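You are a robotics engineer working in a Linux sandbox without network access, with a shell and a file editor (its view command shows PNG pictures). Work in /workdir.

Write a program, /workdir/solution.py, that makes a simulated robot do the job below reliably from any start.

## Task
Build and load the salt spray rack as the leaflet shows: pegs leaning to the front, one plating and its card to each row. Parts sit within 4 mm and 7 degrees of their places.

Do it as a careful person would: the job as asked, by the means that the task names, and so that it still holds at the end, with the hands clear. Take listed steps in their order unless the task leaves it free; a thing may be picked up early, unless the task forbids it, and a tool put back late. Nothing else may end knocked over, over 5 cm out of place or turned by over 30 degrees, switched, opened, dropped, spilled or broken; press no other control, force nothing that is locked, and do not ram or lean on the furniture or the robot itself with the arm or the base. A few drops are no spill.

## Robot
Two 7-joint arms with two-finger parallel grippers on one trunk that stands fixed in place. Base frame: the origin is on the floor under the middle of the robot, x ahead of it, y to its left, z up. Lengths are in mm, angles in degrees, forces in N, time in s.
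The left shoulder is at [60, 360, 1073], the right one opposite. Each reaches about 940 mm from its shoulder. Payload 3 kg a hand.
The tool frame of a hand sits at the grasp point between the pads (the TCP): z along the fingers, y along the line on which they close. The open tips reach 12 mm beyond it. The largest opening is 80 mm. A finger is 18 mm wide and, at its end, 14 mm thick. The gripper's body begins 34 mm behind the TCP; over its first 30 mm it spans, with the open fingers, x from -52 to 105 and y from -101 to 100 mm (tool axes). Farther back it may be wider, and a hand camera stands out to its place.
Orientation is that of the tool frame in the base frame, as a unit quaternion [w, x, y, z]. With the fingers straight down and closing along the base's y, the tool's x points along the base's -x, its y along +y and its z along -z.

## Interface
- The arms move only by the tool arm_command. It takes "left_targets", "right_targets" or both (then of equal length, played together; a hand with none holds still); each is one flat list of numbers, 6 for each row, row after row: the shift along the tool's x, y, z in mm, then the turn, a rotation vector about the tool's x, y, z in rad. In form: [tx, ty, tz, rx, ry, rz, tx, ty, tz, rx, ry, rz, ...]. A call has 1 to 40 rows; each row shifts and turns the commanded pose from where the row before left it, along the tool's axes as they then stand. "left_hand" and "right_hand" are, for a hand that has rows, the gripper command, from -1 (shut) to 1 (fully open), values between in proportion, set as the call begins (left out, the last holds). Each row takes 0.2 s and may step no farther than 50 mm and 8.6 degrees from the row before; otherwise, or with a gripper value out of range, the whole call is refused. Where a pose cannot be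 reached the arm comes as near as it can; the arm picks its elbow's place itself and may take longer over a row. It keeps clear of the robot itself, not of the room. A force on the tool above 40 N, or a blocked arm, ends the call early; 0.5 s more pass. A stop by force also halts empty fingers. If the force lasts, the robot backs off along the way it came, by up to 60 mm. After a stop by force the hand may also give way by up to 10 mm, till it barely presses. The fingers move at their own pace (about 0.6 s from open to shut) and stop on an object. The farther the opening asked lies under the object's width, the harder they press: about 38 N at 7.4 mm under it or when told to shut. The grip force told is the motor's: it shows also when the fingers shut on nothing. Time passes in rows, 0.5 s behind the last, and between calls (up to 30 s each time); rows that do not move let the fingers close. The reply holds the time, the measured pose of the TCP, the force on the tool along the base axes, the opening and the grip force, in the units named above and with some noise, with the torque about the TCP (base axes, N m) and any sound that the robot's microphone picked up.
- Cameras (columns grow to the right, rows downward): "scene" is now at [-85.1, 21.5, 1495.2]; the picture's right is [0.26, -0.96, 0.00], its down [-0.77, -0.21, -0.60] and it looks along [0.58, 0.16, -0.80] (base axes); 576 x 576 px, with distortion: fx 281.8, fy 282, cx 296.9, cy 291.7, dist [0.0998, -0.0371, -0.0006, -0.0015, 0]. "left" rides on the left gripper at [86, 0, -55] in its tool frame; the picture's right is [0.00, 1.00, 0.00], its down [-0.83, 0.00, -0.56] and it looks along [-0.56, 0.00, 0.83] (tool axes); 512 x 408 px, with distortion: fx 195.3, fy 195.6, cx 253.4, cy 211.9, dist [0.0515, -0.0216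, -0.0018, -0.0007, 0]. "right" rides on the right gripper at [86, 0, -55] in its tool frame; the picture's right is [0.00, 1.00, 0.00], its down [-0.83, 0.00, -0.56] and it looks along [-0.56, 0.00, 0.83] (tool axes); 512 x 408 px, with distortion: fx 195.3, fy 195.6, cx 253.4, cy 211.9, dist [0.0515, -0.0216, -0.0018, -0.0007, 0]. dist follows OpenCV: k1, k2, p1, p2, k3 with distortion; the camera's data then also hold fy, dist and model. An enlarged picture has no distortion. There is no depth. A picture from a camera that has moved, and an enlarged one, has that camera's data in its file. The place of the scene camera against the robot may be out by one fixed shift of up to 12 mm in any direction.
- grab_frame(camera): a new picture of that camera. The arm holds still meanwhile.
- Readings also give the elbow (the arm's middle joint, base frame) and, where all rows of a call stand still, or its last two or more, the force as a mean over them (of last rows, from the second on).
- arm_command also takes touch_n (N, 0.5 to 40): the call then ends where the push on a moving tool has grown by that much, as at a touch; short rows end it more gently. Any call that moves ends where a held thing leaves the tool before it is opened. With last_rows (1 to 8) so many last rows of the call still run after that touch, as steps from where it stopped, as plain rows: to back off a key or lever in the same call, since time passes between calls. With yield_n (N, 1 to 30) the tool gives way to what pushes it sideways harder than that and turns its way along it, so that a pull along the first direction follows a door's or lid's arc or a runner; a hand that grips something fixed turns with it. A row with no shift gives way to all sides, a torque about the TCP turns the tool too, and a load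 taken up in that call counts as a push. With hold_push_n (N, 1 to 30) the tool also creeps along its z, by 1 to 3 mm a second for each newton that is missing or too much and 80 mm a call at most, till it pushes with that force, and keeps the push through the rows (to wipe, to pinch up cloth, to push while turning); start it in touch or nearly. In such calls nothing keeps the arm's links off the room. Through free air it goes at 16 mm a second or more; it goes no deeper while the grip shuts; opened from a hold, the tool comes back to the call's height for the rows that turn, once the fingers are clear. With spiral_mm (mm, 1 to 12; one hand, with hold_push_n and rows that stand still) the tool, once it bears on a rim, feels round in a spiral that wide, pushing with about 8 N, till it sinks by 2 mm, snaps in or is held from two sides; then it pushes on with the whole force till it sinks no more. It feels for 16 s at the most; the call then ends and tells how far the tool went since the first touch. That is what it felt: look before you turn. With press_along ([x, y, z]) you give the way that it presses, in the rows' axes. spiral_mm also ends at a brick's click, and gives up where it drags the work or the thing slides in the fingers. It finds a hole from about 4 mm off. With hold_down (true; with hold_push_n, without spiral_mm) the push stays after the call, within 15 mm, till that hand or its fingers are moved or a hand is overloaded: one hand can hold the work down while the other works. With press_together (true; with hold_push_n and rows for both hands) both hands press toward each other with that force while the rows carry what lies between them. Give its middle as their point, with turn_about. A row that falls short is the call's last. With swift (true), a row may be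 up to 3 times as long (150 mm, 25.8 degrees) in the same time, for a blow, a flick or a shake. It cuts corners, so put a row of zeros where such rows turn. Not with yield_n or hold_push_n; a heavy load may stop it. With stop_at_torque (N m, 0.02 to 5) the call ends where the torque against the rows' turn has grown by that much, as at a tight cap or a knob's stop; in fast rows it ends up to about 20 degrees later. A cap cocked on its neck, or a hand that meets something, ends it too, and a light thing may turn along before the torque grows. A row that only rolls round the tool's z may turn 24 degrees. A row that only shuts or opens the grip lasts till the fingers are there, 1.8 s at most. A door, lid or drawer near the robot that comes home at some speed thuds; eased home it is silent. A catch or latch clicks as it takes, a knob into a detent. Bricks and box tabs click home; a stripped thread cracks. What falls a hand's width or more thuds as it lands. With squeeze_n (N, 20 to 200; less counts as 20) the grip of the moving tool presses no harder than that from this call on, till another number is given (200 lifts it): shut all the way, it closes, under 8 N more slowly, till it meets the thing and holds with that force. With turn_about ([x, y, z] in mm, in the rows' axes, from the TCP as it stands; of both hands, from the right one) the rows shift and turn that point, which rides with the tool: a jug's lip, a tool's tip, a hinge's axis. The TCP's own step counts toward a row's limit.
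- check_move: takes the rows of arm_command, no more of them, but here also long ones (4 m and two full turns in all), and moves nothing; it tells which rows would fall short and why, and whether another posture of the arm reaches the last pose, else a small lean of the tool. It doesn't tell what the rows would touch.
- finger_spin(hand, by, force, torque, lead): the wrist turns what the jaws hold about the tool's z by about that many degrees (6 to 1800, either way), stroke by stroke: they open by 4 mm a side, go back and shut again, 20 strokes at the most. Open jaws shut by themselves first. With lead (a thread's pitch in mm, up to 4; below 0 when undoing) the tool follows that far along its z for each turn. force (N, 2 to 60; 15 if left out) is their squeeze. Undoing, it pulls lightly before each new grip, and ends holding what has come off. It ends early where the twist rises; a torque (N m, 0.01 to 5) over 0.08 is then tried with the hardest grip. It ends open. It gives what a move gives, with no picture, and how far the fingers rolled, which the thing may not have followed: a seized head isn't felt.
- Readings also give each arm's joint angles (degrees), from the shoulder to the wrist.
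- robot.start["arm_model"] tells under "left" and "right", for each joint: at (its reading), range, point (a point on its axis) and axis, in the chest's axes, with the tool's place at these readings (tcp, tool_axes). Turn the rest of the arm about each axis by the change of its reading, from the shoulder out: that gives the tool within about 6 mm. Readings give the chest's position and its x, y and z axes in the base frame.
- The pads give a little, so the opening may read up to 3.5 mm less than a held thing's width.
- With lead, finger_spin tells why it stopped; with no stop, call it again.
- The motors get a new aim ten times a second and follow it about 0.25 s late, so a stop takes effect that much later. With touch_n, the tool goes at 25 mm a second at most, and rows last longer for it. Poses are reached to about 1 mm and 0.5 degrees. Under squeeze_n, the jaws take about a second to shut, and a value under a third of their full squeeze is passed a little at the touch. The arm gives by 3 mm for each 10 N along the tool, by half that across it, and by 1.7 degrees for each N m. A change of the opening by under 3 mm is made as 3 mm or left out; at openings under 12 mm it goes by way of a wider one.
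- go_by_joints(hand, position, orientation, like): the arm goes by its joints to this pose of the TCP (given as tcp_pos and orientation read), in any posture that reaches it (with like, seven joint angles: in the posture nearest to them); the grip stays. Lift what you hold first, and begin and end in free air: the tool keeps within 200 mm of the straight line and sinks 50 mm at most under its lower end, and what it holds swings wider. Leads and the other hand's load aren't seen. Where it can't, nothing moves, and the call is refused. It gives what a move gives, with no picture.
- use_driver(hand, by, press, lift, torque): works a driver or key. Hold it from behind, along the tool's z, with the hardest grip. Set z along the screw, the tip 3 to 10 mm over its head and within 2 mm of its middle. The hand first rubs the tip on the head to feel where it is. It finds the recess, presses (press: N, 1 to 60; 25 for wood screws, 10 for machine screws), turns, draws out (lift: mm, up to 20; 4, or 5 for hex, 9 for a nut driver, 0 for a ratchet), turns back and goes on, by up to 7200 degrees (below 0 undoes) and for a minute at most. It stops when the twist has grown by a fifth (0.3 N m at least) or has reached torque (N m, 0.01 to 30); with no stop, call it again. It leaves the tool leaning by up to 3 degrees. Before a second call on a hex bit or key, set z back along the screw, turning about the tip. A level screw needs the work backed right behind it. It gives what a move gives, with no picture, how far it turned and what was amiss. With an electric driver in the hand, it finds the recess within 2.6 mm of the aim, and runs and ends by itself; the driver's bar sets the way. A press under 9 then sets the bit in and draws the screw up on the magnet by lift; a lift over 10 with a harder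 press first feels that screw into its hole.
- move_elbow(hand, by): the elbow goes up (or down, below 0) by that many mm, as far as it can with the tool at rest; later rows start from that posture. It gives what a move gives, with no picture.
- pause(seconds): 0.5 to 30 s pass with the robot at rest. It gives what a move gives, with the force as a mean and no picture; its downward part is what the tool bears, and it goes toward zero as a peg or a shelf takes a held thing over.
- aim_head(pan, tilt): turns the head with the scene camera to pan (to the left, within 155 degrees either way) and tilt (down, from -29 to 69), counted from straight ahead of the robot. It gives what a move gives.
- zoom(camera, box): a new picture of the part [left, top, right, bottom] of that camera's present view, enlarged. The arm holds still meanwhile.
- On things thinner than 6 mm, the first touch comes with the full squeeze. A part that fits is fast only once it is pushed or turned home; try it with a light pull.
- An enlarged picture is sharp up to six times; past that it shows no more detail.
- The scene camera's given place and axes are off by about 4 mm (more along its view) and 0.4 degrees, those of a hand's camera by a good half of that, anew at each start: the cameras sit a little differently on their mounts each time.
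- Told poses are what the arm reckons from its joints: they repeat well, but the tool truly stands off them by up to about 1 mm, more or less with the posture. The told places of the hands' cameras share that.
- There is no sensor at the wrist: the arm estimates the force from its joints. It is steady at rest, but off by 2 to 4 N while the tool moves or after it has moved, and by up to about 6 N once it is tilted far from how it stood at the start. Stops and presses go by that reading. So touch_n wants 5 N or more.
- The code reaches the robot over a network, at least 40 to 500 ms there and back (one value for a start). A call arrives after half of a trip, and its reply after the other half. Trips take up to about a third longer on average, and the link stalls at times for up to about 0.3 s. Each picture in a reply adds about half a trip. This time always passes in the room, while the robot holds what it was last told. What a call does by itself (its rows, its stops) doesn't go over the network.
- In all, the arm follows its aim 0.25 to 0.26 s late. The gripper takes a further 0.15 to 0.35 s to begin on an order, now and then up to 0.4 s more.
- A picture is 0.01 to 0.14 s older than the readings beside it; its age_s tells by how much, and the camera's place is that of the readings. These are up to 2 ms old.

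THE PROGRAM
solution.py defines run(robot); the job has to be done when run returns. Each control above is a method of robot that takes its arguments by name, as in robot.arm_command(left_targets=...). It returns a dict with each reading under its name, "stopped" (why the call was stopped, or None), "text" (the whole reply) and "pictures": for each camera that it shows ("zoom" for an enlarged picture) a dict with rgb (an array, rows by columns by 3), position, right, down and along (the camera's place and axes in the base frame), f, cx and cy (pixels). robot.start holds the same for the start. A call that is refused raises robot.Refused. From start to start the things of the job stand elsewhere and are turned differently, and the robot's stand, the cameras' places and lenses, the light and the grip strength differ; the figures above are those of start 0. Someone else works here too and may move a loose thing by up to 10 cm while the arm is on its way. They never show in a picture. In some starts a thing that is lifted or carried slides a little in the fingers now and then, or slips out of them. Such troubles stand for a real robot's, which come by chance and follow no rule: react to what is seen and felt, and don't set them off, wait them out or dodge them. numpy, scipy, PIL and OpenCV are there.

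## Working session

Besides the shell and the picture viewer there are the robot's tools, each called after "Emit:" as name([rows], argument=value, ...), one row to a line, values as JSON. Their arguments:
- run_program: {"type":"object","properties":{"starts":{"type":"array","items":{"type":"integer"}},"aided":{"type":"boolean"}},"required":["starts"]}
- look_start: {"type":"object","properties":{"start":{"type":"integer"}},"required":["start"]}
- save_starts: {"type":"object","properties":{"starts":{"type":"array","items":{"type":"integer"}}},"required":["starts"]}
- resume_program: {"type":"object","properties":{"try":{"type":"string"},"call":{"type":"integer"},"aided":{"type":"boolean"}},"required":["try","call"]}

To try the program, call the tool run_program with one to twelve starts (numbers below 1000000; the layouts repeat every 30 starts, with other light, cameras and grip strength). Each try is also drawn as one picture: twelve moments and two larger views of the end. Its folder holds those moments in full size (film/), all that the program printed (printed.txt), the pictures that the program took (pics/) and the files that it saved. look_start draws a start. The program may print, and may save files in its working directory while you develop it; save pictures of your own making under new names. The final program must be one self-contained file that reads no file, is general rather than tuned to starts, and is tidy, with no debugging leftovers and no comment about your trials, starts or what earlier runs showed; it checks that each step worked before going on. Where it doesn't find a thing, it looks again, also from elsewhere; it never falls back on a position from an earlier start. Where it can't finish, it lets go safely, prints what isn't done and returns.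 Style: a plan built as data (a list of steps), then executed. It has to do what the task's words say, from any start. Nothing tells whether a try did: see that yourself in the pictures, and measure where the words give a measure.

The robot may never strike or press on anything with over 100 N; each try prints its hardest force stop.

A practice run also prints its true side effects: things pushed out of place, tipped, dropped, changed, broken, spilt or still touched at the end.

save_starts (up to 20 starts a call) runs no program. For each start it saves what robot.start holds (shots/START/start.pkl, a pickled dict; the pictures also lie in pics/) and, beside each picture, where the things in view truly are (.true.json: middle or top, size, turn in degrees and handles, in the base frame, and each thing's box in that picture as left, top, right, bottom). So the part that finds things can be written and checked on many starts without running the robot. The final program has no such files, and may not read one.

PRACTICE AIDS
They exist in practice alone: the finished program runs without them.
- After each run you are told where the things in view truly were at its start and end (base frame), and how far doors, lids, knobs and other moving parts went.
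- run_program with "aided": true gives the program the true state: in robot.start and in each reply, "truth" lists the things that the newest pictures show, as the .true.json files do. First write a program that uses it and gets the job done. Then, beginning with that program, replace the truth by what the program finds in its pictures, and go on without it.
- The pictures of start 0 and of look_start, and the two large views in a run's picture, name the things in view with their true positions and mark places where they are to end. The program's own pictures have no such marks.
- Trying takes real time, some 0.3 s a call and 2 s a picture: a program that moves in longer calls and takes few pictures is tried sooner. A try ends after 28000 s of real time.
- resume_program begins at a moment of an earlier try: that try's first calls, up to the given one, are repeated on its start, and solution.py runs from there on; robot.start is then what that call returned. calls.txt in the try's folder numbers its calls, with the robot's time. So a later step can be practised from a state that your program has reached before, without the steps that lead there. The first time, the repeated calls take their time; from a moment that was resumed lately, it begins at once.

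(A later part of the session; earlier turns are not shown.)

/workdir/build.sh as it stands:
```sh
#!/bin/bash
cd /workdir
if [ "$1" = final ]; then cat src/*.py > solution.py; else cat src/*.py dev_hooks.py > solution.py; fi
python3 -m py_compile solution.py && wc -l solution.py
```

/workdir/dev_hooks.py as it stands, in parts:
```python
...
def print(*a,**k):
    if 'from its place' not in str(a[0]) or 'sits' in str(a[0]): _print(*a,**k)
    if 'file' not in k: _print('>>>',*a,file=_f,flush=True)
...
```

View /workdir/runs/040_start132/film.png

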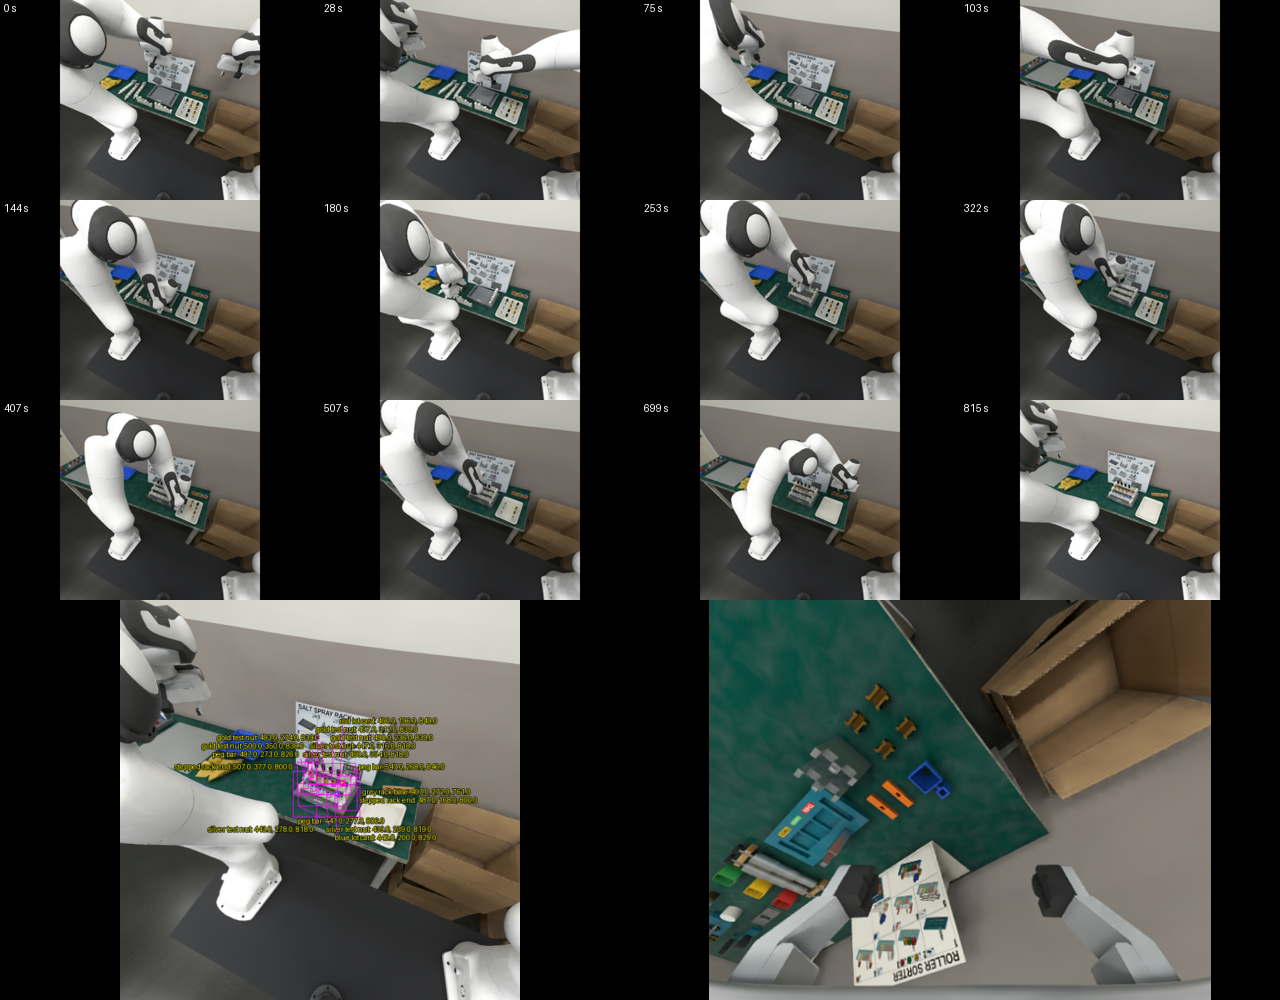

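```bash
cd /workdir && grep -n "go_by\|move_elbow" runs/040_start132/calls.txt; sed -n 425,520p runs/040_start132/calls.txt | tr '\n' ';'; ls runs/040_start132/film; cat dev_hooks.py; cat mkres.py
```

```text
8:8 16.4 s move_elbow
57:57 114.6 s move_elbow
175:175 309.5 s move_elbow
318:318 524.5 s move_elbow
425 683.0 s check_move;426 683.5 s check_move;427 688.0 s arm_command;428 689.5 s arm_command;429 689.9 s zoom;430 693.9 s arm_command;431 694.2 s zoom;432 696.6 s arm_command;433 698.4 s arm_command;434 698.9 s check_move;435 701.8 s arm_command;436 702.2 s zoom;437 702.9 s zoom;438 705.3 s arm_command;439 705.8 s zoom;440 706.4 s zoom;441 709.5 s arm_command;442 711.0 s arm_command;443 712.5 s arm_command;444 712.9 s zoom;445 714.0 s check_move;446 714.5 s check_move;447 717.2 s arm_command;448 717.7 s zoom;449 721.6 s arm_command;450 722.0 s zoom;451 723.7 s arm_command;452 726.7 s arm_command;453 728.2 s arm_command;454 729.7 s arm_command;455 730.1 s zoom;456 730.8 s check_move;457 731.3 s check_move;458 733.1 s arm_command;459 733.5 s zoom;460 738.0 s arm_command;461 738.4 s zoom;462 740.8 s arm_command;463 742.1 s arm_command;464 742.7 s check_move;465 746.0 s arm_command;466 746.5 s zoom;467 747.1 s zoom;468 749.7 s arm_command;469 750.1 s zoom;470 750.8 s zoom;471 753.9 s arm_command;472 755.6 s arm_command;473 757.1 s arm_command;474 757.5 s zoom;475 758.4 s check_move;476 758.9 s check_move;477 762.3 s arm_command;478 762.8 s zoom;479 766.4 s arm_command;480 766.8 s zoom;481 769.0 s arm_command;482 770.8 s arm_command;483 771.2 s check_move;484 774.5 s arm_command;485 775.0 s zoom;486 775.7 s zoom;487 778.2 s arm_command;488 778.6 s zoom;489 779.3 s zoom;490 782.5 s arm_command;491 784.0 s arm_command;492 785.5 s arm_command;493 785.9 s zoom;494 786.6 s check_move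;495 787.1 s check_move;496 789.2 s arm_command;497 791.1 s arm_command;498 791.6 s zoom;499 792.3 s zoom;500 793.0 s zoom;501 793.8 s zoom;502 794.4 s zoom;503 795.2 s check_move;504 795.6 s check_move;505 797.3 s arm_command;506 797.7 s zoom;507 798.4 s zoom;508 799.2 s zoom;509 799.9 s zoom;510 800.6 s zoom;511 801.3 s check_move;512 801.8 s check_move;513 805.5 s arm_command;514 805.9 s zoom;515 806.8 s zoom;516 807.4 s zoom;517 808.1 s zoom;518 808.9 s zoom;519 809.7 s check_move;520 814.4 s arm_command;00_0s.png
01_28s.png
02_75s.png
03_103s.png
04_144s.png
05_180s.png
06_253s.png
07_322s.png
08_407s.png
09_507s.png
10_699s.png
11_815s.png


# ======== dev hooks
import time as _t, inspect as _i, json as _j, traceback as _tb
np.set_printoptions(precision=1, suppress=True, linewidth=200)
_T0=_t.time(); _N=[0]; _LOG=[]
def _e(T): return np.r_[T[:3,3],Rotation.from_matrix(T[:3,:3]).as_euler('ZYX',degrees=True)]
def _u(T): v=untwist(T); return np.r_[v[:3],np.degrees(v[3:])]
_NAMES={id(BASE):'base',id(END):'end',id(BAR):'bar',id(NUT):'nut',id(CARD):'card',id(STAND):'stand',id(LEAFLET):'leaflet',id(TRAY):'tray'}
_f=open('log.txt','w')
def _p(*a): print(*a,file=_f,flush=True)
_print=print
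def print(*a,**k):
    if 'from its place' not in str(a[0]) or 'sits' in str(a[0]): _print(*a,**k)
    if 'file' not in k: _print('>>>',*a,file=_f,flush=True)
_fit=fit
def fit(bodies,views,frame,spread,screens=()):
    r=_fit(bodies,views,frame,spread,screens)
    st=[s.function for s in _i.stack(0)[1:4]]
    if 'detect' in st or 'find_base' in st or 'hunt' in st: return r
    _N[0]+=1; v=views[-1]
    _p(f'  fit#{_N[0]}',st[2] if st[0]=='settle' else st[1] if st[0][0]=='<' else st[0],_NAMES.get(id(bodies[0].solid),'pads'),_u(inv(frame)@r.move@frame),f'sup {r.support:.2f} f {v.focal:.0f}')
    im=np.ascontiguousarray(np.clip(v.rgb[...,::-1]*1.2,0,255).astype(np.uint8))
    try:
        for q in v.pixels(Edges(v,[b.moved(r.move) for b in bodies],screens).points): cv2.circle(im,tuple(np.round(q*16).astype(int)),12,(0,0,255),-1,cv2.LINE_AA,4)
    except Exception: pass
    cv2.imwrite(f'f{_N[0]:03d}.jpg',im,[cv2.IMWRITE_JPEG_QUALITY,80])
    return r
_detect=detect
def detect(views,solid,colour,*a,**k):
    t=_t.time(); r=_detect(views,solid,colour,*a,**k)
    _p('  detect',_NAMES.get(id(solid)),colour,len(views),[f'{q:.2f}{_e(b.pose)}' for q,b in r],f'{_t.time()-t:.1f}s'); return r
_follow=Arm.follow
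def follow(self,poses,opening=None,**o):
    try: return _follow(self,poses,opening,**o)
    finally:
        r=self.reading; s=self.side; st=[x.function for x in _i.stack(0)[1:4]]
        _p(f"{r['time']:.0f}s",s[0],'/'.join(st[::-1]),len(poses),self.pose[:3,3],'err',_u(inv(poses[-1])@self.pose),'w',r[s+'_width'],r[s+'_gripper_force'],'F',r[s+'_contact_force'],'q',np.round(r[s+'_joint angles']).astype(int).tolist(),(r['stopped'] or '')[:110],*[f'{k}={r[k]}' for k in r if 'sound' in k or 'hear' in k])
Arm.follow=follow
_cs=View.colour_share
def cs(self,body,colour,screens=()):
    r=_cs(self,body,colour,screens)
    if _i.stack(0)[1].function in('confirm','measure'): _p('  colour',colour,f'{r:.2f}')
    return r
View.colour_share=cs
import pickle as _pk
_TRUTH=[None]
def _dump(o):
    class P(_pk.Pickler):
        def persistent_id(self,x):
            if isinstance(x,(Solid,Kind)):
                for k,v in globals().items():
                    if v is x: return k
        def reducer_override(self,x):
            if isinstance(x,(Solid,Body,View)): return dict,((('_class',type(x).__name__),*((k,v.astype(np.float16) if k=='rgb' else {} if k in('likenesses','heed') else v) for k,v in x.__dict__.items())),)
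            return NotImplemented
    with open(f'h{_N[0]:03d}.pkl','wb') as f: P(f).dump(o)
_hunt=hunt
def hunt(views,area,kind,colour,count,known,sus):
    t=_t.time(); r=_hunt(views,area,kind,colour,count,known,sus); _N[0]+=1
    _p(f'  hunt#{_N[0]}',_NAMES.get(id(kind.solid)),colour,[f'{q:.2f}{"A" if b.askew else ""}{np.r_[b.centre,_e(b.pose)[3:]]}' for q,b in r],f'{_t.time()-t:.1f}s')
    word={'white':'bar' if kind is BARS else 'end'}.get(colour,colour)
    tr=[(x['centre'],x['yaw'],x['tilt']) for x in _TRUTH[0] or [] if word in x['name'] and not any(np.linalg.norm(k.centre-x['centre'])<6 for k in known)]
    if tr: _p('    truth',tr)
    ims=[]
    for v in views:
        im=np.ascontiguousarray(np.clip(v.rgb[...,::-1]*1.2,0,255).astype(np.uint8))
        for q,b in r:
            for u in v.pixels(Edges(v,[b],known).points): cv2.circle(im,tuple(np.round(u*16).astype(int)),9,(0,0,255),-1,cv2.LINE_AA,4)
        ims.append(im)
    cv2.imwrite(f'f{_N[0]:03d}.jpg',np.hstack(ims),[cv2.IMWRITE_JPEG_QUALITY,85]); _dump((views,area,kind,colour,count,known,tr))
    return r
def _timed(cls,name,show):
    old=getattr(cls,name)
    def new(self,*a):
        t=_t.time(); r=old(self,*a); _p('  ',name,show(r) if r is not None else None,f'{_t.time()-t:.1f}s'); return r
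    setattr(cls,name,new)
_R=lambda r:f'{_e(r.tool)} tilt {tilt(r.tool):.0f} w {r.grasp.width:.1f} cramp {r.cramp:.1f}'
_timed(Planner,'to_seat',lambda r:f'{r[0].side} {_R(r[1])} -> {_R(r[2])}'); _timed(Planner,'to_take',lambda r:f'{r[0].side} {_R(r[1])}')
_timed(Planner,'to_nudge',lambda r:f'{r[0].side} {_R(r[1])} by {(r[2].place-r[1].place)[:2,3]}'); _timed(Planner,'to_bench',_R); _timed(Planner,'stand_shift',_e)
_cheap=cheapest
def cheapest(o,e,c,**k):
    r=_cheap(o,e,c,**k)
    if c>1: _p('   costs',np.array([x[0] for x in r[:5]]))
    return r
def _wrap(name):
    old=getattr(Arm,name)
    def new(self,*a):
        r0=self.reading; old(self,*a); r=self.reading; s=self.side
        if r is not r0: _p(f"{r['time']:.0f}s",s[0],name,self.pose[:3,3],'elbow',r0[s+'_elbow'],r[s+'_elbow'],'q',np.round(r[s+'_joint angles']).astype(int).tolist(),(r['stopped'] or '')[:110])
    setattr(Arm,name,new)
_wrap('raise_elbow'); _wrap('unwind')
_can=Arm.can_reach
def can(self,stations):
    reply=self.robot.check_move(**self.rows(self.pose,self.through(stations,step=300,turn=45)))
    ok=not any("would fall short" in key for key in reply)
    if not ok: _p('  check_move',self.side,reply['text'][:300].replace('\n',' '))
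    return ok
Arm.can_reach=can
_mb=Bench.map_bare_bench
def mb(self,view):
    _mb(self,view); im=np.ascontiguousarray(view.flatten(view.rgb,*self.grid(),BENCH)[...,::-1].astype(np.uint8)); im[self.clutter,2]=200; cv2.imwrite('clutter.png',im[::-1,::-1])
Bench.map_bare_bench=mb
_rf=Bench.refit_fixtures
def rf(self,*a):
    if _t.time()-_T0>2600: raise RuntimeError('dev time limit')
    _rf(self,*a)
Bench.refit_fixtures=rf
_run=run
def run(robot):
    if 'truth' in robot.start:
        z=robot.zoom
        class W:
            def __getattr__(s,k): return getattr(R0,k)
            def zoom(s,**k):
                r=z(**k); _TRUTH[0]=r.get('truth',_TRUTH[0]); return r
        R0=robot; robot=W()
    try: _run(robot)
    except Exception: _p(_tb.format_exc()); _print(_tb.format_exc()[-300:])
    _print('real %.0f s'%(_t.time()-_T0))
# prints a preamble that gives a resumed run the cameras' data of a start
import sys,pickle,numpy as np
s=pickle.load(open(f'shots/{sys.argv[1]}/start.pkl','rb'))
P={c:{k:(np.asarray(v).tolist() if k not in('model',) else v) for k,v in p.items() if k in('position','right','down','along','f','cx','cy','dist')}|{'shape':p['rgb'].shape} for c,p in s['pictures'].items()}
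R={k:np.asarray(s[k]).tolist() for k in s if k.endswith(('tcp_pos','orientation','width'))}
print(f'''
_P={P!r}
for p in _P.values(): p['rgb']=np.zeros(p['shape'],np.uint8)
class _Start:
    def __init__(s,robot): s.start={R!r}|dict(pictures=_P); s._r=robot
    def __getattr__(s,k): return getattr(s._r,k)
''')
```

```bash
cd /workdir && python3 - <<'E'
L=[l.split() for l in open('runs/040_start132/calls.txt')]
t=0;out=[]
for n,tt,_,c in L:
    d=float(tt)-t;t=float(tt)
    k={'arm_command':'A','zoom':'z','check_move':'c','move_elbow':'E'}[c]
    if k=='c' and out and out[-1][-1]!='c' and out[-1][-1]=='z': out.append('\n%s:'%n)
    out.append(f'A{d:.1f}' if k=='A' else k)
print(' '.join(out))
E
```

```text
A4.1 A5.1 z z A2.9 z 
7: c E c A5.9 A1.2 A1.5 z A1.9 z 
16: c A6.0 c c A3.5 A1.7 z 
23: c A3.7 z z z z z 
30: c c A2.5 z 
34: c c A3.7 z 
38: c c A3.7 A1.7 z A3.9 z A1.7 A2.3 c c A3.8 A2.0 z 
52: c c A6.1 z 
56: c E c A2.5 z 
61: c c A2.5 z 
65: c c A3.8 A1.7 z A3.6 z A1.6 A1.7 c A4.4 z z A2.3 z z A2.7 A1.6 z z A2.9 A1.8 A1.7 z 
89: c c A8.7 z A3.9 z A1.6 A1.7 c A3.9 z z A2.3 z z A3.0 A1.9 A1.4 z 
108: c c A2.5 A1.6 z A3.9 z A1.5 A1.3 c A4.7 z z A2.3 z z A3.0 A2.2 A1.5 z 
128: c c A4.1 z A4.0 z A1.7 A1.4 c A4.4 z z A2.4 z z A2.9 A2.0 A1.4 z 
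147: c c A4.2 z A3.7 z A1.6 A1.3 c A4.3 z z A2.6 z z A3.0 A2.0 A1.5 z 
166: c c A3.1 A1.5 z A3.7 z A1.7 A1.4 E c A3.7 z z A2.4 z z A3.8 A1.8 A1.5 z 
187: c c A3.1 z A3.7 z A1.7 A1.3 c A3.4 z z A2.7 z z A3.5 A1.4 A1.5 z 
206: c c A2.9 z A3.9 z A1.6 A1.8 c A2.0 c c A2.1 A1.9 z 
221: c c A3.7 z 
225: c c A2.5 z 
229: c c A3.7 z 
233: c c A2.5 A1.6 z A4.0 z A1.6 A1.2 c A2.7 z z A2.7 z z A3.7 A1.8 A1.5 z 
253: c c A3.1 z A4.0 z A1.8 A1.2 c A3.1 z z A2.6 z z A3.6 A1.7 A1.5 z 
272: c c A2.6 z A3.9 z A1.6 A1.3 c A4.1 z z A2.6 z z A3.5 A1.8 A1.4 z 
291: c c A3.2 z A4.4 z A1.7 A1.3 c A3.4 z z A2.4 z z A3.5 A1.5 A1.5 z 
310: c c A3.3 z A3.9 z A1.5 A1.4 E c A3.3 z z A2.4 z z A3.7 A1.6 A1.6 z 
330: c c A2.9 z A3.9 z A1.7 A1.3 c A3.0 z z A2.5 z z A3.7 A2.4 A1.5 z 
349: c c A3.3 z A3.9 z A1.7 A1.3 c A3.3 z z A2.5 z z A3.8 A1.4 A1.5 z 
368: c c A3.1 z A3.9 z A1.7 A1.3 c A2.9 z z A2.7 z z A3.8 A2.3 A2.5 z 
387: c c A3.1 z A4.6 z A1.7 A1.3 c A2.7 z z A2.5 z z A4.0 A1.5 A1.5 z 
406: c c A2.9 z A4.4 z A1.7 A1.7 c A2.7 z z A2.4 z z A3.6 A1.6 A1.5 z 
425: c c A4.5 A1.5 z A4.0 z A2.4 A1.8 c A2.9 z z A2.4 z z A3.1 A1.5 A1.5 z 
445: c c A2.7 z A3.9 z A1.7 A3.0 A1.5 A1.5 z 
456: c c A1.8 z A4.5 z A2.4 A1.3 c A3.3 z z A2.6 z z A3.1 A1.7 A1.5 z 
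475: c c A3.4 z A3.6 z A2.2 A1.8 c A3.3 z z A2.5 z z A3.2 A1.5 A1.5 z 
494: c c A2.1 A1.9 z z z z z 
503: c c A1.7 z z z z z 
511: c c A3.7 z z z z z 
519: c A4.7
```

```bash
cd /workdir && cat > solution.py <<'E'
def run(robot):
    print(robot.start["text"][:700])
E
```

```text
(no output)
```

Emit:
resume_program(try="runs/040_start132", call=46)

```text
start 132: the program ran to its end; ended at 89 s after 0 calls; force stops 0; side effects: sr end1 is still touched; picture: runs/041_start132/film.png
truly, at the start (base frame, mm): grey rack base middle [497.0, 272.0, 761.0], turned -95.0 degrees; stepped rack end middle [350.0, 391.0, 790.0], turned -3.0 degrees; stepped rack end middle [347.0, 210.0, 790.0], turned 2.0 degrees; peg bar middle [483.0, 515.0, 768.0], turned 0.0 degrees; silver test nut middle [423.0, 54.0, 768.0], turned -95.0 degrees; silver test nut middle [373.0, 59.0, 768.0], turned -95.0 degrees; silver test nut middle [365.0, -37.0, 768.0], turned -95.0 degrees; silver test nut middle [473.0, 50.0, 768.0], turned -95.0 degrees; blue lot card middle [633.0, -94.0, 775.0], turned -91.0 degrees; peg bar middle [438.0, 576.0, 768.0], turned -2.0 degrees; gold test nut middle [464.0, -46.0, 768.0], turned -95.0 degrees; gold test nut middle [414.0, -41.0, 768.0], turned -95.0 degrees; gold test nut middle [518.0, -2.0, 768.0], turned -95.0 degrees; gold test nut middle [468.0, 2.0, 768.0], turned -95.0 degrees; red lot card middle [634.0, 6.0, 775.0], turned -91.0 degrees; peg bar middle [472.0, 649.0, 768.0], turned -13.0 degrees
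truly, at the end (base frame, mm): grey rack base middle [497.0, 272.0, 761.0], turned -95.0 degrees; stepped rack end middle [350.0, 391.0, 790.0], turned -3.0 degrees; stepped rack end middle [365.0, 212.0, 791.0], turned 2.0 degrees; peg bar middle [483.0, 515.0, 768.0], turned 0.0 degrees; silver test nut middle [423.0, 54.0, 768.0], turned -95.0 degrees; silver test nut middle [373.0, 59.0, 768.0], turned -95.0 degrees; silver test nut middle [365.0, -37.0, 768.0], turned -95.0 degrees; silver test nut middle [473.0, 50.0, 768.0], turned -95.0 degrees; blue lot card middle [633.0, -94.0, 775.0], turned -91.0 degrees; peg bar middle [438.0, 576.0, 768.0], turned -2.0 degrees; gold test nut middle [464.0, -46.0, 768.0], turned -95.0 degrees; gold test nut middle [414.0, -41.0, 768.0], turned -95.0 degrees; gold test nut middle [518.0, -2.0, 768.0], turned -95.0 degrees; gold test nut middle [468.0, 2.0, 768.0], turned -95.0 degrees; red lot card middle [634.0, 6.0, 775.0], turned -91.0 degrees; peg bar middle [472.0, 649.0, 768.0], turned -13.0 degrees
time: 89.1
left_tcp_pos: [367.1, 225.4, 840.5]
left_orientation: [-0.095, 0.686, 0.716, 0.095]
left_contact_force: [0.6, 1.9, -0.8]
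left_moment: [-0.19, -0.07, -0.2]
left_width: 8.6
left_gripper_force: 0.0
left_joint angles: [10.9, -1.8, 15.3, 161.8, -27.0, 30.0, -36.7]
left_elbow: [123.9, 326.0, 1390.9]
right_tcp_pos: [332.4, -700.4, 1128.7]
right_orientation: [0.002, 0.34, 0.94, -0.001]
right_contact_force: [1.1, -1.7, 1.1]
right_moment: [-0.01, 0.01, 0.03]
right_width: 80.0
right_gripper_force: 0.0
right_joint angles: [-23.6, -24.1, -24.4, 132.7, -10.3, 69.6, -2.8]
right_elbow: [-9.0, -366.9, 1392.0]
left joints allow a turn about the tool's z of: [170.0, -150.0]
chest position: [-0.1, -0
```

Emit:
resume_program(try="runs/040_start132", call=88)

```text
start 132: the program ran to its end; ended at 170 s after 0 calls; force stops 0; side effects: none; picture: runs/042_start132/film.png
truly, at the start (base frame, mm): grey rack base middle [497.0, 272.0, 761.0], turned -95.0 degrees; stepped rack end middle [350.0, 391.0, 790.0], turned -3.0 degrees; stepped rack end middle [347.0, 210.0, 790.0], turned 2.0 degrees; peg bar middle [483.0, 515.0, 768.0], turned 0.0 degrees; silver test nut middle [423.0, 54.0, 768.0], turned -95.0 degrees; silver test nut middle [373.0, 59.0, 768.0], turned -95.0 degrees; silver test nut middle [365.0, -37.0, 768.0], turned -95.0 degrees; silver test nut middle [473.0, 50.0, 768.0], turned -95.0 degrees; blue lot card middle [633.0, -94.0, 775.0], turned -91.0 degrees; peg bar middle [438.0, 576.0, 768.0], turned -2.0 degrees; gold test nut middle [464.0, -46.0, 768.0], turned -95.0 degrees; gold test nut middle [414.0, -41.0, 768.0], turned -95.0 degrees; gold test nut middle [518.0, -2.0, 768.0], turned -95.0 degrees; gold test nut middle [468.0, 2.0, 768.0], turned -95.0 degrees; red lot card middle [634.0, 6.0, 775.0], turned -91.0 degrees; peg bar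 middle [472.0, 649.0, 768.0], turned -13.0 degrees
truly, at the end (base frame, mm): grey rack base middle [497.0, 272.0, 761.0], turned -95.0 degrees; stepped rack end middle [350.0, 391.0, 790.0], turned -3.0 degrees; stepped rack end middle [487.0, 168.0, 800.0], turned -95.0 degrees; peg bar middle [483.0, 515.0, 768.0], turned 0.0 degrees; silver test nut middle [423.0, 54.0, 768.0], turned -95.0 degrees; silver test nut middle [373.0, 59.0, 768.0], turned -95.0 degrees; silver test nut middle [365.0, -37.0, 768.0], turned -95.0 degrees; silver test nut middle [473.0, 50.0, 768.0], turned -95.0 degrees; blue lot card middle [633.0, -94.0, 775.0], turned -91.0 degrees; peg bar middle [438.0, 576.0, 768.0], turned -2.0 degrees; gold test nut middle [464.0, -46.0, 768.0], turned -95.0 degrees; gold test nut middle [414.0, -41.0, 768.0], turned -95.0 degrees; gold test nut middle [518.0, -2.0, 768.0], turned -95.0 degrees; gold test nut middle [468.0, 2.0, 768.0], turned -95.0 degrees; red lot card middle [634.0, 6.0, 775.0], turned -91.0 degrees; peg bar middle [472.0, 649.0, 768.0], turned -13.0 degrees
0.94 times; it has an f, cx and cy of its own
```

Emit:
resume_program(try="runs/040_start132", call=216)

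```text
start 132: the program ran to its end; ended at 370 s after 0 calls; force stops 1, the hardest at 40 N; side effects: sr nut20 is still touched; picture: runs/043_start132/film.png
truly, at the start (base frame, mm): grey rack base middle [497.0, 272.0, 761.0], turned -95.0 degrees; stepped rack end middle [350.0, 391.0, 790.0], turned -3.0 degrees; stepped rack end middle [347.0, 210.0, 790.0], turned 2.0 degrees; peg bar middle [483.0, 515.0, 768.0], turned 0.0 degrees; silver test nut middle [423.0, 54.0, 768.0], turned -95.0 degrees; silver test nut middle [373.0, 59.0, 768.0], turned -95.0 degrees; silver test nut middle [365.0, -37.0, 768.0], turned -95.0 degrees; silver test nut middle [473.0, 50.0, 768.0], turned -95.0 degrees; blue lot card middle [633.0, -94.0, 775.0], turned -91.0 degrees; peg bar middle [438.0, 576.0, 768.0], turned -2.0 degrees; gold test nut middle [464.0, -46.0, 768.0], turned -95.0 degrees; gold test nut middle [414.0, -41.0, 768.0], turned -95.0 degrees; gold test nut middle [518.0, -2.0, 768.0], turned -95.0 degrees; gold test nut middle [468.0, 2.0, 768.0], turned -95.0 degrees; red lot card middle [634.0, 6.0, 775.0], turned -91.0 degrees; peg bar middle [472.0, 649.0, 768.0], turned -13.0 degrees
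truly, at the end (base frame, mm): grey rack base middle [497.0, 272.0, 761.0], turned -95.0 degrees; stepped rack end middle [507.0, 377.0, 800.0], turned -95.0 degrees; stepped rack end middle [487.0, 168.0, 800.0], turned -95.0 degrees; peg bar middle [448.0, 277.0, 806.0], turned -95.0 degrees; silver test nut middle [423.0, 54.0, 768.0], turned -95.0 degrees; silver test nut middle [373.0, 59.0, 768.0], turned -95.0 degrees; silver test nut middle [365.0, -37.0, 768.0], turned -95.0 degrees; silver test nut middle [473.0, 50.0, 768.0], turned -95.0 degrees; blue lot card middle [633.0, -94.0, 775.0], turned -91.0 degrees; peg bar middle [547.0, 268.0, 846.0], turned -95.0 degrees; gold test nut middle [464.0, -46.0, 768.0], turned -95.0 degrees; gold test nut middle [414.0, -41.0, 768.0], turned -95.0 degrees; gold test nut middle [518.0, -2.0, 768.0], turned -95.0 degrees; gold test nut middle [468.0, 2.0, 768.0], turned -95.0 degrees; red lot card middle [634.0, 6.0, 775.0], turned -91.0 degrees; peg bar middle [497.0, 273.0, 826.0], turned -95.0 degrees
every row is in reach
```

Emit:
resume_program(try="runs/040_start132", call=214)

```text
start 132: the program ran to its end; ended at 366 s after 0 calls; force stops 1, the hardest at 40 N; side effects: sr nut20 is still touched; picture: runs/044_start132/film.png
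truly, at the start (base frame, mm): grey rack base middle [497.0, 272.0, 761.0], turned -95.0 degrees; stepped rack end middle [350.0, 391.0, 790.0], turned -3.0 degrees; stepped rack end middle [347.0, 210.0, 790.0], turned 2.0 degrees; peg bar middle [483.0, 515.0, 768.0], turned 0.0 degrees; silver test nut middle [423.0, 54.0, 768.0], turned -95.0 degrees; silver test nut middle [373.0, 59.0, 768.0], turned -95.0 degrees; silver test nut middle [365.0, -37.0, 768.0], turned -95.0 degrees; silver test nut middle [473.0, 50.0, 768.0], turned -95.0 degrees; blue lot card middle [633.0, -94.0, 775.0], turned -91.0 degrees; peg bar middle [438.0, 576.0, 768.0], turned -2.0 degrees; gold test nut middle [464.0, -46.0, 768.0], turned -95.0 degrees; gold test nut middle [414.0, -41.0, 768.0], turned -95.0 degrees; gold test nut middle [518.0, -2.0, 768.0], turned -95.0 degrees; gold test nut middle [468.0, 2.0, 768.0], turned -95.0 degrees; red lot card middle [634.0, 6.0, 775.0], turned -91.0 degrees; peg bar middle [472.0, 649.0, 768.0], turned -13.0 degrees
truly, at the end (base frame, mm): grey rack base middle [497.0, 272.0, 761.0], turned -95.0 degrees; stepped rack end middle [507.0, 377.0, 800.0], turned -95.0 degrees; stepped rack end middle [487.0, 168.0, 800.0], turned -95.0 degrees; peg bar middle [448.0, 277.0, 806.0], turned -95.0 degrees; silver test nut middle [423.0, 54.0, 768.0], turned -95.0 degrees; silver test nut middle [373.0, 59.0, 768.0], turned -95.0 degrees; silver test nut middle [365.0, -37.0, 768.0], turned -95.0 degrees; silver test nut middle [473.0, 50.0, 768.0], turned -95.0 degrees; blue lot card middle [633.0, -94.0, 775.0], turned -91.0 degrees; peg bar middle [547.0, 268.0, 846.0], turned -95.0 degrees; gold test nut middle [464.0, -46.0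, 768.0], turned -95.0 degrees; gold test nut middle [414.0, -41.0, 768.0], turned -95.0 degrees; gold test nut middle [518.0, -2.0, 768.0], turned -95.0 degrees; gold test nut middle [468.0, 2.0, 768.0], turned -95.0 degrees; red lot card middle [634.0, 6.0, 775.0], turned -91.0 degrees; peg bar middle [497.0, 273.0, 826.0], turned -95.0 degrees
every row is in reach
```

```bash
cd /workdir && sed -n 204,222p runs/040_start132/calls.txt; ls runs/040_start132/pics | sed -n 120,170p | grep png | tr '\n' ' '
```

```text
204 353.0 s arm_command
205 353.4 s zoom
206 354.5 s check_move
207 354.9 s check_move
208 357.8 s arm_command
209 358.1 s zoom
210 362.0 s arm_command
211 362.5 s zoom
212 364.1 s arm_command
213 365.9 s arm_command
214 366.4 s check_move
215 368.4 s arm_command
216 368.9 s check_move
217 369.3 s check_move
218 371.4 s arm_command
219 373.3 s arm_command
220 373.7 s zoom
221 374.4 s check_move
222 374.8 s check_move
200_zoom.png 203_zoom.png 209_zoom.png 210_zoom.png 212_zoom.png 213_zoom.png 218_zoom.png 222_zoom.png 224_zoom.png 230_zoom.png 231_zoom.png 233_zoom.png 234_zoom.png 238_zoom.png 242_zoom.png 245_zoom.png 254_zoom.png 258_zoom.png 263_zoom.png 267_zoom.png 272_zoom.png 275_zoom.png 280_zoom.png 281_zoom.png 283_zoom.png 284_zoom.png 
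```

Emit:
resume_program(try="runs/040_start132", call=145)

```text
start 132: the program ran to its end; ended at 263 s after 0 calls; force stops 1, the hardest at 40 N; side effects: none; picture: runs/045_start132/film.png
truly, at the start (base frame, mm): grey rack base middle [497.0, 272.0, 761.0], turned -95.0 degrees; stepped rack end middle [350.0, 391.0, 790.0], turned -3.0 degrees; stepped rack end middle [347.0, 210.0, 790.0], turned 2.0 degrees; peg bar middle [483.0, 515.0, 768.0], turned 0.0 degrees; silver test nut middle [423.0, 54.0, 768.0], turned -95.0 degrees; silver test nut middle [373.0, 59.0, 768.0], turned -95.0 degrees; silver test nut middle [365.0, -37.0, 768.0], turned -95.0 degrees; silver test nut middle [473.0, 50.0, 768.0], turned -95.0 degrees; blue lot card middle [633.0, -94.0, 775.0], turned -91.0 degrees; peg bar middle [438.0, 576.0, 768.0], turned -2.0 degrees; gold test nut middle [464.0, -46.0, 768.0], turned -95.0 degrees; gold test nut middle [414.0, -41.0, 768.0], turned -95.0 degrees; gold test nut middle [518.0, -2.0, 768.0], turned -95.0 degrees; gold test nut middle [468.0, 2.0, 768.0], turned -95.0 degrees; red lot card middle [634.0, 6.0, 775.0], turned -91.0 degrees; peg bar middle [472.0, 649.0, 768.0], turned -13.0 degrees
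truly, at the end (base frame, mm): grey rack base middle [497.0, 272.0, 761.0], turned -95.0 degrees; stepped rack end middle [506.0, 377.0, 800.0], turned -95.0 degrees; stepped rack end middle [486.0, 168.0, 800.0], turned -95.0 degrees; peg bar middle [446.0, 277.0, 806.0], turned -95.0 degrees; silver test nut middle [423.0, 54.0, 768.0], turned -95.0 degrees; silver test nut middle [373.0, 59.0, 768.0], turned -95.0 degrees; silver test nut middle [365.0, -37.0, 768.0], turned -95.0 degrees; silver test nut middle [473.0, 50.0, 768.0], turned -95.0 degrees; blue lot card middle [633.0, -94.0, 775.0], turned -91.0 degrees; peg bar middle [438.0, 576.0, 768.0], turned -2.0 degrees; gold test nut middle [464.0, -46.0, 768.0], turned -95.0 degrees; gold test nut middle [414.0, -41.0, 768.0], turned -95.0 degrees; gold test nut middle [518.0, -2.0, 768.0], turned -95.0 degrees; gold test nut middle [468.0, 2.0, 768.0], turned -95.0 degrees; red lot card middle [634.0, 6.0, 775.0], turned -91.0 degrees; peg bar middle [496.0, 273.0, 826.0], turned -95.0 degrees
time: 262.7
left_tcp_pos: [496.4, 263.4, 882.6]
left_orientation: [-0.001, 0.738, 0.675, -0.001]
left_contact_force: [0.3, 0.4, -0.5]
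left_moment: [0.04, 0.01, -0.03]
left_width: 30.4
left_gripper_force: 0.0
left_joint angles: [-11.3, 3.3, 23.4, 147.6, -2.8, 29.5, -80.6]
left_elbow: [158.9, 346.0, 1383.9]
right_tcp_pos: [332.2, -700.5, 1128.6]
right_orientation: [0.002, 0.34, 0.94, -0.001]
right_contact_force: [0.9, 1.9, 0.0]
right_moment: [-0.26, 0.03, 0.01]
right_width: 80.0
right_gripper_force: 0.0
right_joint angles: [-23.7, -24.1, -24.4, 132.8, -10.3, 69.6, -2.8]
right_elbow: [-9.0, -366.9, 1392.0]
left joints allow a turn about the tool's z of: [130.0, -200.0]
chest position: [-0.2, -0
```

```bash
cd /workdir && cat > solution.py <<'E'
def run(robot):
    s = robot.start
    print({k: s.get(k) for k in ("stopped", "left_contact_force", "left_tcp_pos", "left_width")})
E
sed -n 89,146p runs/040_start132/calls.txt | grep arm_ | tr '\n' ';'
```

```text
91 179.9 s arm_command;93 184.2 s arm_command;95 186.3 s arm_command;96 188.0 s arm_command;98 192.3 s arm_command;101 195.8 s arm_command;104 199.9 s arm_command;105 201.8 s arm_command;106 203.2 s arm_command;110 207.7 s arm_command;111 209.3 s arm_command;113 213.7 s arm_command;115 215.7 s arm_command;116 217.0 s arm_command;118 222.2 s arm_command;121 225.9 s arm_command;124 230.2 s arm_command;125 232.4 s arm_command;126 233.9 s arm_command;130 239.7 s arm_command;132 244.1 s arm_command;134 246.2 s arm_command;135 247.6 s arm_command;137 252.5 s arm_command;140 256.2 s arm_command;143 260.4 s arm_command;144 262.4 s arm_command;145 263.8 s arm_command;
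```

Emit:
resume_program(try="runs/040_start132", call=124)

```text
start 132: the program ran to its end; ended at 231 s after 0 calls; force stops 1, the hardest at 40 N; side effects: sr bar0 is still touched; picture: runs/046_start132/film.png
truly, at the start (base frame, mm): grey rack base middle [497.0, 272.0, 761.0], turned -95.0 degrees; stepped rack end middle [350.0, 391.0, 790.0], turned -3.0 degrees; stepped rack end middle [347.0, 210.0, 790.0], turned 2.0 degrees; peg bar middle [483.0, 515.0, 768.0], turned 0.0 degrees; silver test nut middle [423.0, 54.0, 768.0], turned -95.0 degrees; silver test nut middle [373.0, 59.0, 768.0], turned -95.0 degrees; silver test nut middle [365.0, -37.0, 768.0], turned -95.0 degrees; silver test nut middle [473.0, 50.0, 768.0], turned -95.0 degrees; blue lot card middle [633.0, -94.0, 775.0], turned -91.0 degrees; peg bar middle [438.0, 576.0, 768.0], turned -2.0 degrees; gold test nut middle [464.0, -46.0, 768.0], turned -95.0 degrees; gold test nut middle [414.0, -41.0, 768.0], turned -95.0 degrees; gold test nut middle [518.0, -2.0, 768.0], turned -95.0 degrees; gold test nut middle [468.0, 2.0, 768.0], turned -95.0 degrees; red lot card middle [634.0, 6.0, 775.0], turned -91.0 degrees; peg bar middle [472.0, 649.0, 768.0], turned -13.0 degrees
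truly, at the end (base frame, mm): grey rack base middle [497.0, 272.0, 761.0], turned -95.0 degrees; stepped rack end middle [507.0, 377.0, 800.0], turned -95.0 degrees; stepped rack end middle [487.0, 168.0, 800.0], turned -95.0 degrees; peg bar middle [447.0, 277.0, 806.0], turned -95.0 degrees; silver test nut middle [423.0, 54.0, 768.0], turned -95.0 degrees; silver test nut middle [373.0, 59.0, 768.0], turned -95.0 degrees; silver test nut middle [365.0, -37.0, 768.0], turned -95.0 degrees; silver test nut middle [473.0, 50.0, 768.0], turned -95.0 degrees; blue lot card middle [633.0, -94.0, 775.0], turned -91.0 degrees; peg bar middle [438.0, 576.0, 768.0], turned -2.0 degrees; gold test nut middle [464.0, -46.0, 768.0], turned -95.0 degrees; gold test nut middle [414.0, -41.0, 768.0], turned -95.0 degrees; gold test nut middle [518.0, -2.0, 768.0], turned -95.0 degrees; gold test nut middle [468.0, 2.0, 768.0], turned -95.0 degrees; red lot card middle [634.0, 6.0, 775.0], turned -91.0 degrees; peg bar middle [472.0, 649.0, 768.0], turned -13.0 degrees
{'stopped': None, 'left_contact_force': [1.3, 0.6, -0.4], 'left_tcp_pos': [446.8, 266.8, 804.2], 'left_width': 23.8}
```

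Emit:
resume_program(try="runs/040_start132", call=105)

```text
start 132: the program ran to its end; ended at 202 s after 0 calls; force stops 1, the hardest at 40 N; side effects: none; picture: runs/047_start132/film.png
truly, at the start (base frame, mm): grey rack base middle [497.0, 272.0, 761.0], turned -95.0 degrees; stepped rack end middle [350.0, 391.0, 790.0], turned -3.0 degrees; stepped rack end middle [347.0, 210.0, 790.0], turned 2.0 degrees; peg bar middle [483.0, 515.0, 768.0], turned 0.0 degrees; silver test nut middle [423.0, 54.0, 768.0], turned -95.0 degrees; silver test nut middle [373.0, 59.0, 768.0], turned -95.0 degrees; silver test nut middle [365.0, -37.0, 768.0], turned -95.0 degrees; silver test nut middle [473.0, 50.0, 768.0], turned -95.0 degrees; blue lot card middle [633.0, -94.0, 775.0], turned -91.0 degrees; peg bar middle [438.0, 576.0, 768.0], turned -2.0 degrees; gold test nut middle [464.0, -46.0, 768.0], turned -95.0 degrees; gold test nut middle [414.0, -41.0, 768.0], turned -95.0 degrees; gold test nut middle [518.0, -2.0, 768.0], turned -95.0 degrees; gold test nut middle [468.0, 2.0, 768.0], turned -95.0 degrees; red lot card middle [634.0, 6.0, 775.0], turned -91.0 degrees; peg bar middle [472.0, 649.0, 768.0], turned -13.0 degrees
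truly, at the end (base frame, mm): grey rack base middle [497.0, 272.0, 761.0], turned -95.0 degrees; stepped rack end middle [370.0, 390.0, 790.0], turned 3.0 degrees; stepped rack end middle [487.0, 168.0, 800.0], turned -95.0 degrees; peg bar middle [483.0, 515.0, 768.0], turned 0.0 degrees; silver test nut middle [423.0, 54.0, 768.0], turned -95.0 degrees; silver test nut middle [373.0, 59.0, 768.0], turned -95.0 degrees; silver test nut middle [365.0, -37.0, 768.0], turned -95.0 degrees; silver test nut middle [473.0, 50.0, 768.0], turned -95.0 degrees; blue lot card middle [633.0, -94.0, 775.0], turned -91.0 degrees; peg bar middle [438.0, 576.0, 768.0], turned -2.0 degrees; gold test nut middle [464.0, -46.0, 768.0], turned -95.0 degrees; gold test nut middle [414.0, -41.0, 768.0], turned -95.0 degrees; gold test nut middle [518.0, -2.0, 768.0], turned -95.0 degrees; gold test nut middle [468.0, 2.0, 768.0], turned -95.0 degrees; red lot card middle [634.0, 6.0, 775.0], turned -91.0 degrees; peg bar middle [472.0, 649.0, 768.0], turned -13.0 degrees
{'stopped': None, 'left_contact_force': [0.6, 1.2, -0.6], 'left_tcp_pos': [538.7, 373.8, 830.4], 'left_width': 23.9}
```

```bash
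cd /workdir && cat > solution.py <<'E'
def run(robot):
    s = robot.start
    print({k: s.get(k) for k in ("stopped", "left_contact_force", "left_tcp_pos", "left_width", "left_gripper_force", "left_joint angles", "left_orientation")})
    print(s["text"][-300:])
E
```

```text
(no output)
```

Emit:
resume_program(try="runs/040_start132", call=95)

```text
start 132: the program ran to its end; ended at 186 s after 0 calls; force stops 1, the hardest at 40 N; side effects: sr end0 is still touched; picture: runs/048_start132/film.png
truly, at the start (base frame, mm): grey rack base middle [497.0, 272.0, 761.0], turned -95.0 degrees; stepped rack end middle [350.0, 391.0, 790.0], turned -3.0 degrees; stepped rack end middle [347.0, 210.0, 790.0], turned 2.0 degrees; peg bar middle [483.0, 515.0, 768.0], turned 0.0 degrees; silver test nut middle [423.0, 54.0, 768.0], turned -95.0 degrees; silver test nut middle [373.0, 59.0, 768.0], turned -95.0 degrees; silver test nut middle [365.0, -37.0, 768.0], turned -95.0 degrees; silver test nut middle [473.0, 50.0, 768.0], turned -95.0 degrees; blue lot card middle [633.0, -94.0, 775.0], turned -91.0 degrees; peg bar middle [438.0, 576.0, 768.0], turned -2.0 degrees; gold test nut middle [464.0, -46.0, 768.0], turned -95.0 degrees; gold test nut middle [414.0, -41.0, 768.0], turned -95.0 degrees; gold test nut middle [518.0, -2.0, 768.0], turned -95.0 degrees; gold test nut middle [468.0, 2.0, 768.0], turned -95.0 degrees; red lot card middle [634.0, 6.0, 775.0], turned -91.0 degrees; peg bar middle [472.0, 649.0, 768.0], turned -13.0 degrees
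truly, at the end (base frame, mm): grey rack base middle [497.0, 272.0, 761.0], turned -95.0 degrees; stepped rack end middle [350.0, 392.0, 790.0], turned -2.0 degrees; stepped rack end middle [487.0, 168.0, 800.0], turned -95.0 degrees; peg bar middle [483.0, 515.0, 768.0], turned 0.0 degrees; silver test nut middle [423.0, 54.0, 768.0], turned -95.0 degrees; silver test nut middle [373.0, 59.0, 768.0], turned -95.0 degrees; silver test nut middle [365.0, -37.0, 768.0], turned -95.0 degrees; silver test nut middle [473.0, 50.0, 768.0], turned -95.0 degrees; blue lot card middle [633.0, -94.0, 775.0], turned -91.0 degrees; peg bar middle [438.0, 576.0, 768.0], turned -2.0 degrees; gold test nut middle [464.0, -46.0, 768.0], turned -95.0 degrees; gold test nut middle [414.0, -41.0, 768.0], turned -95.0 degrees; gold test nut middle [518.0, -2.0, 768.0], turned -95.0 degrees; gold test nut middle [468.0, 2.0, 768.0], turned -95.0 degrees; red lot card middle [634.0, 6.0, 775.0], turned -91.0 degrees; peg bar middle [472.0, 649.0, 768.0], turned -13.0 degrees
{'stopped': 'stopped in row 1 (left hand): the force on the tool passed its limit at 40 N (the readings are from after the stop); the commanded pose is now the measured one', 'left_contact_force': [-0.9, 2.2, 0.7], 'left_tcp_pos': [352.0, 424.2, 820.7], 'left_width': 17.9, 'left_gripper_force': 25.6, 'left_joint angles': [-23.3, -2.0, 11.2, 167.9, 40.8, 23.1, 36.7], 'left_orientation': [-0.095, -0.687, 0.715, -0.09]}
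1, 1072.9]
chest axes: [[1.0, 0.0, 0.0], [0.0, 1.0, 0.0], [0.0, 0.0, 1.0]]
head pan, tilt: [22.7, 51.8]
stops so far: 1, the hardest at 40 N
stopped in row 1 (left hand): the force on the tool passed its limit at 40 N (the readings are from after the stop); the commanded pose is now the measured one
```

```bash
cd /workdir && ./build.sh final && cmp solution.py solution_040.py && echo same
```

```text
1845 solution.py
same
```

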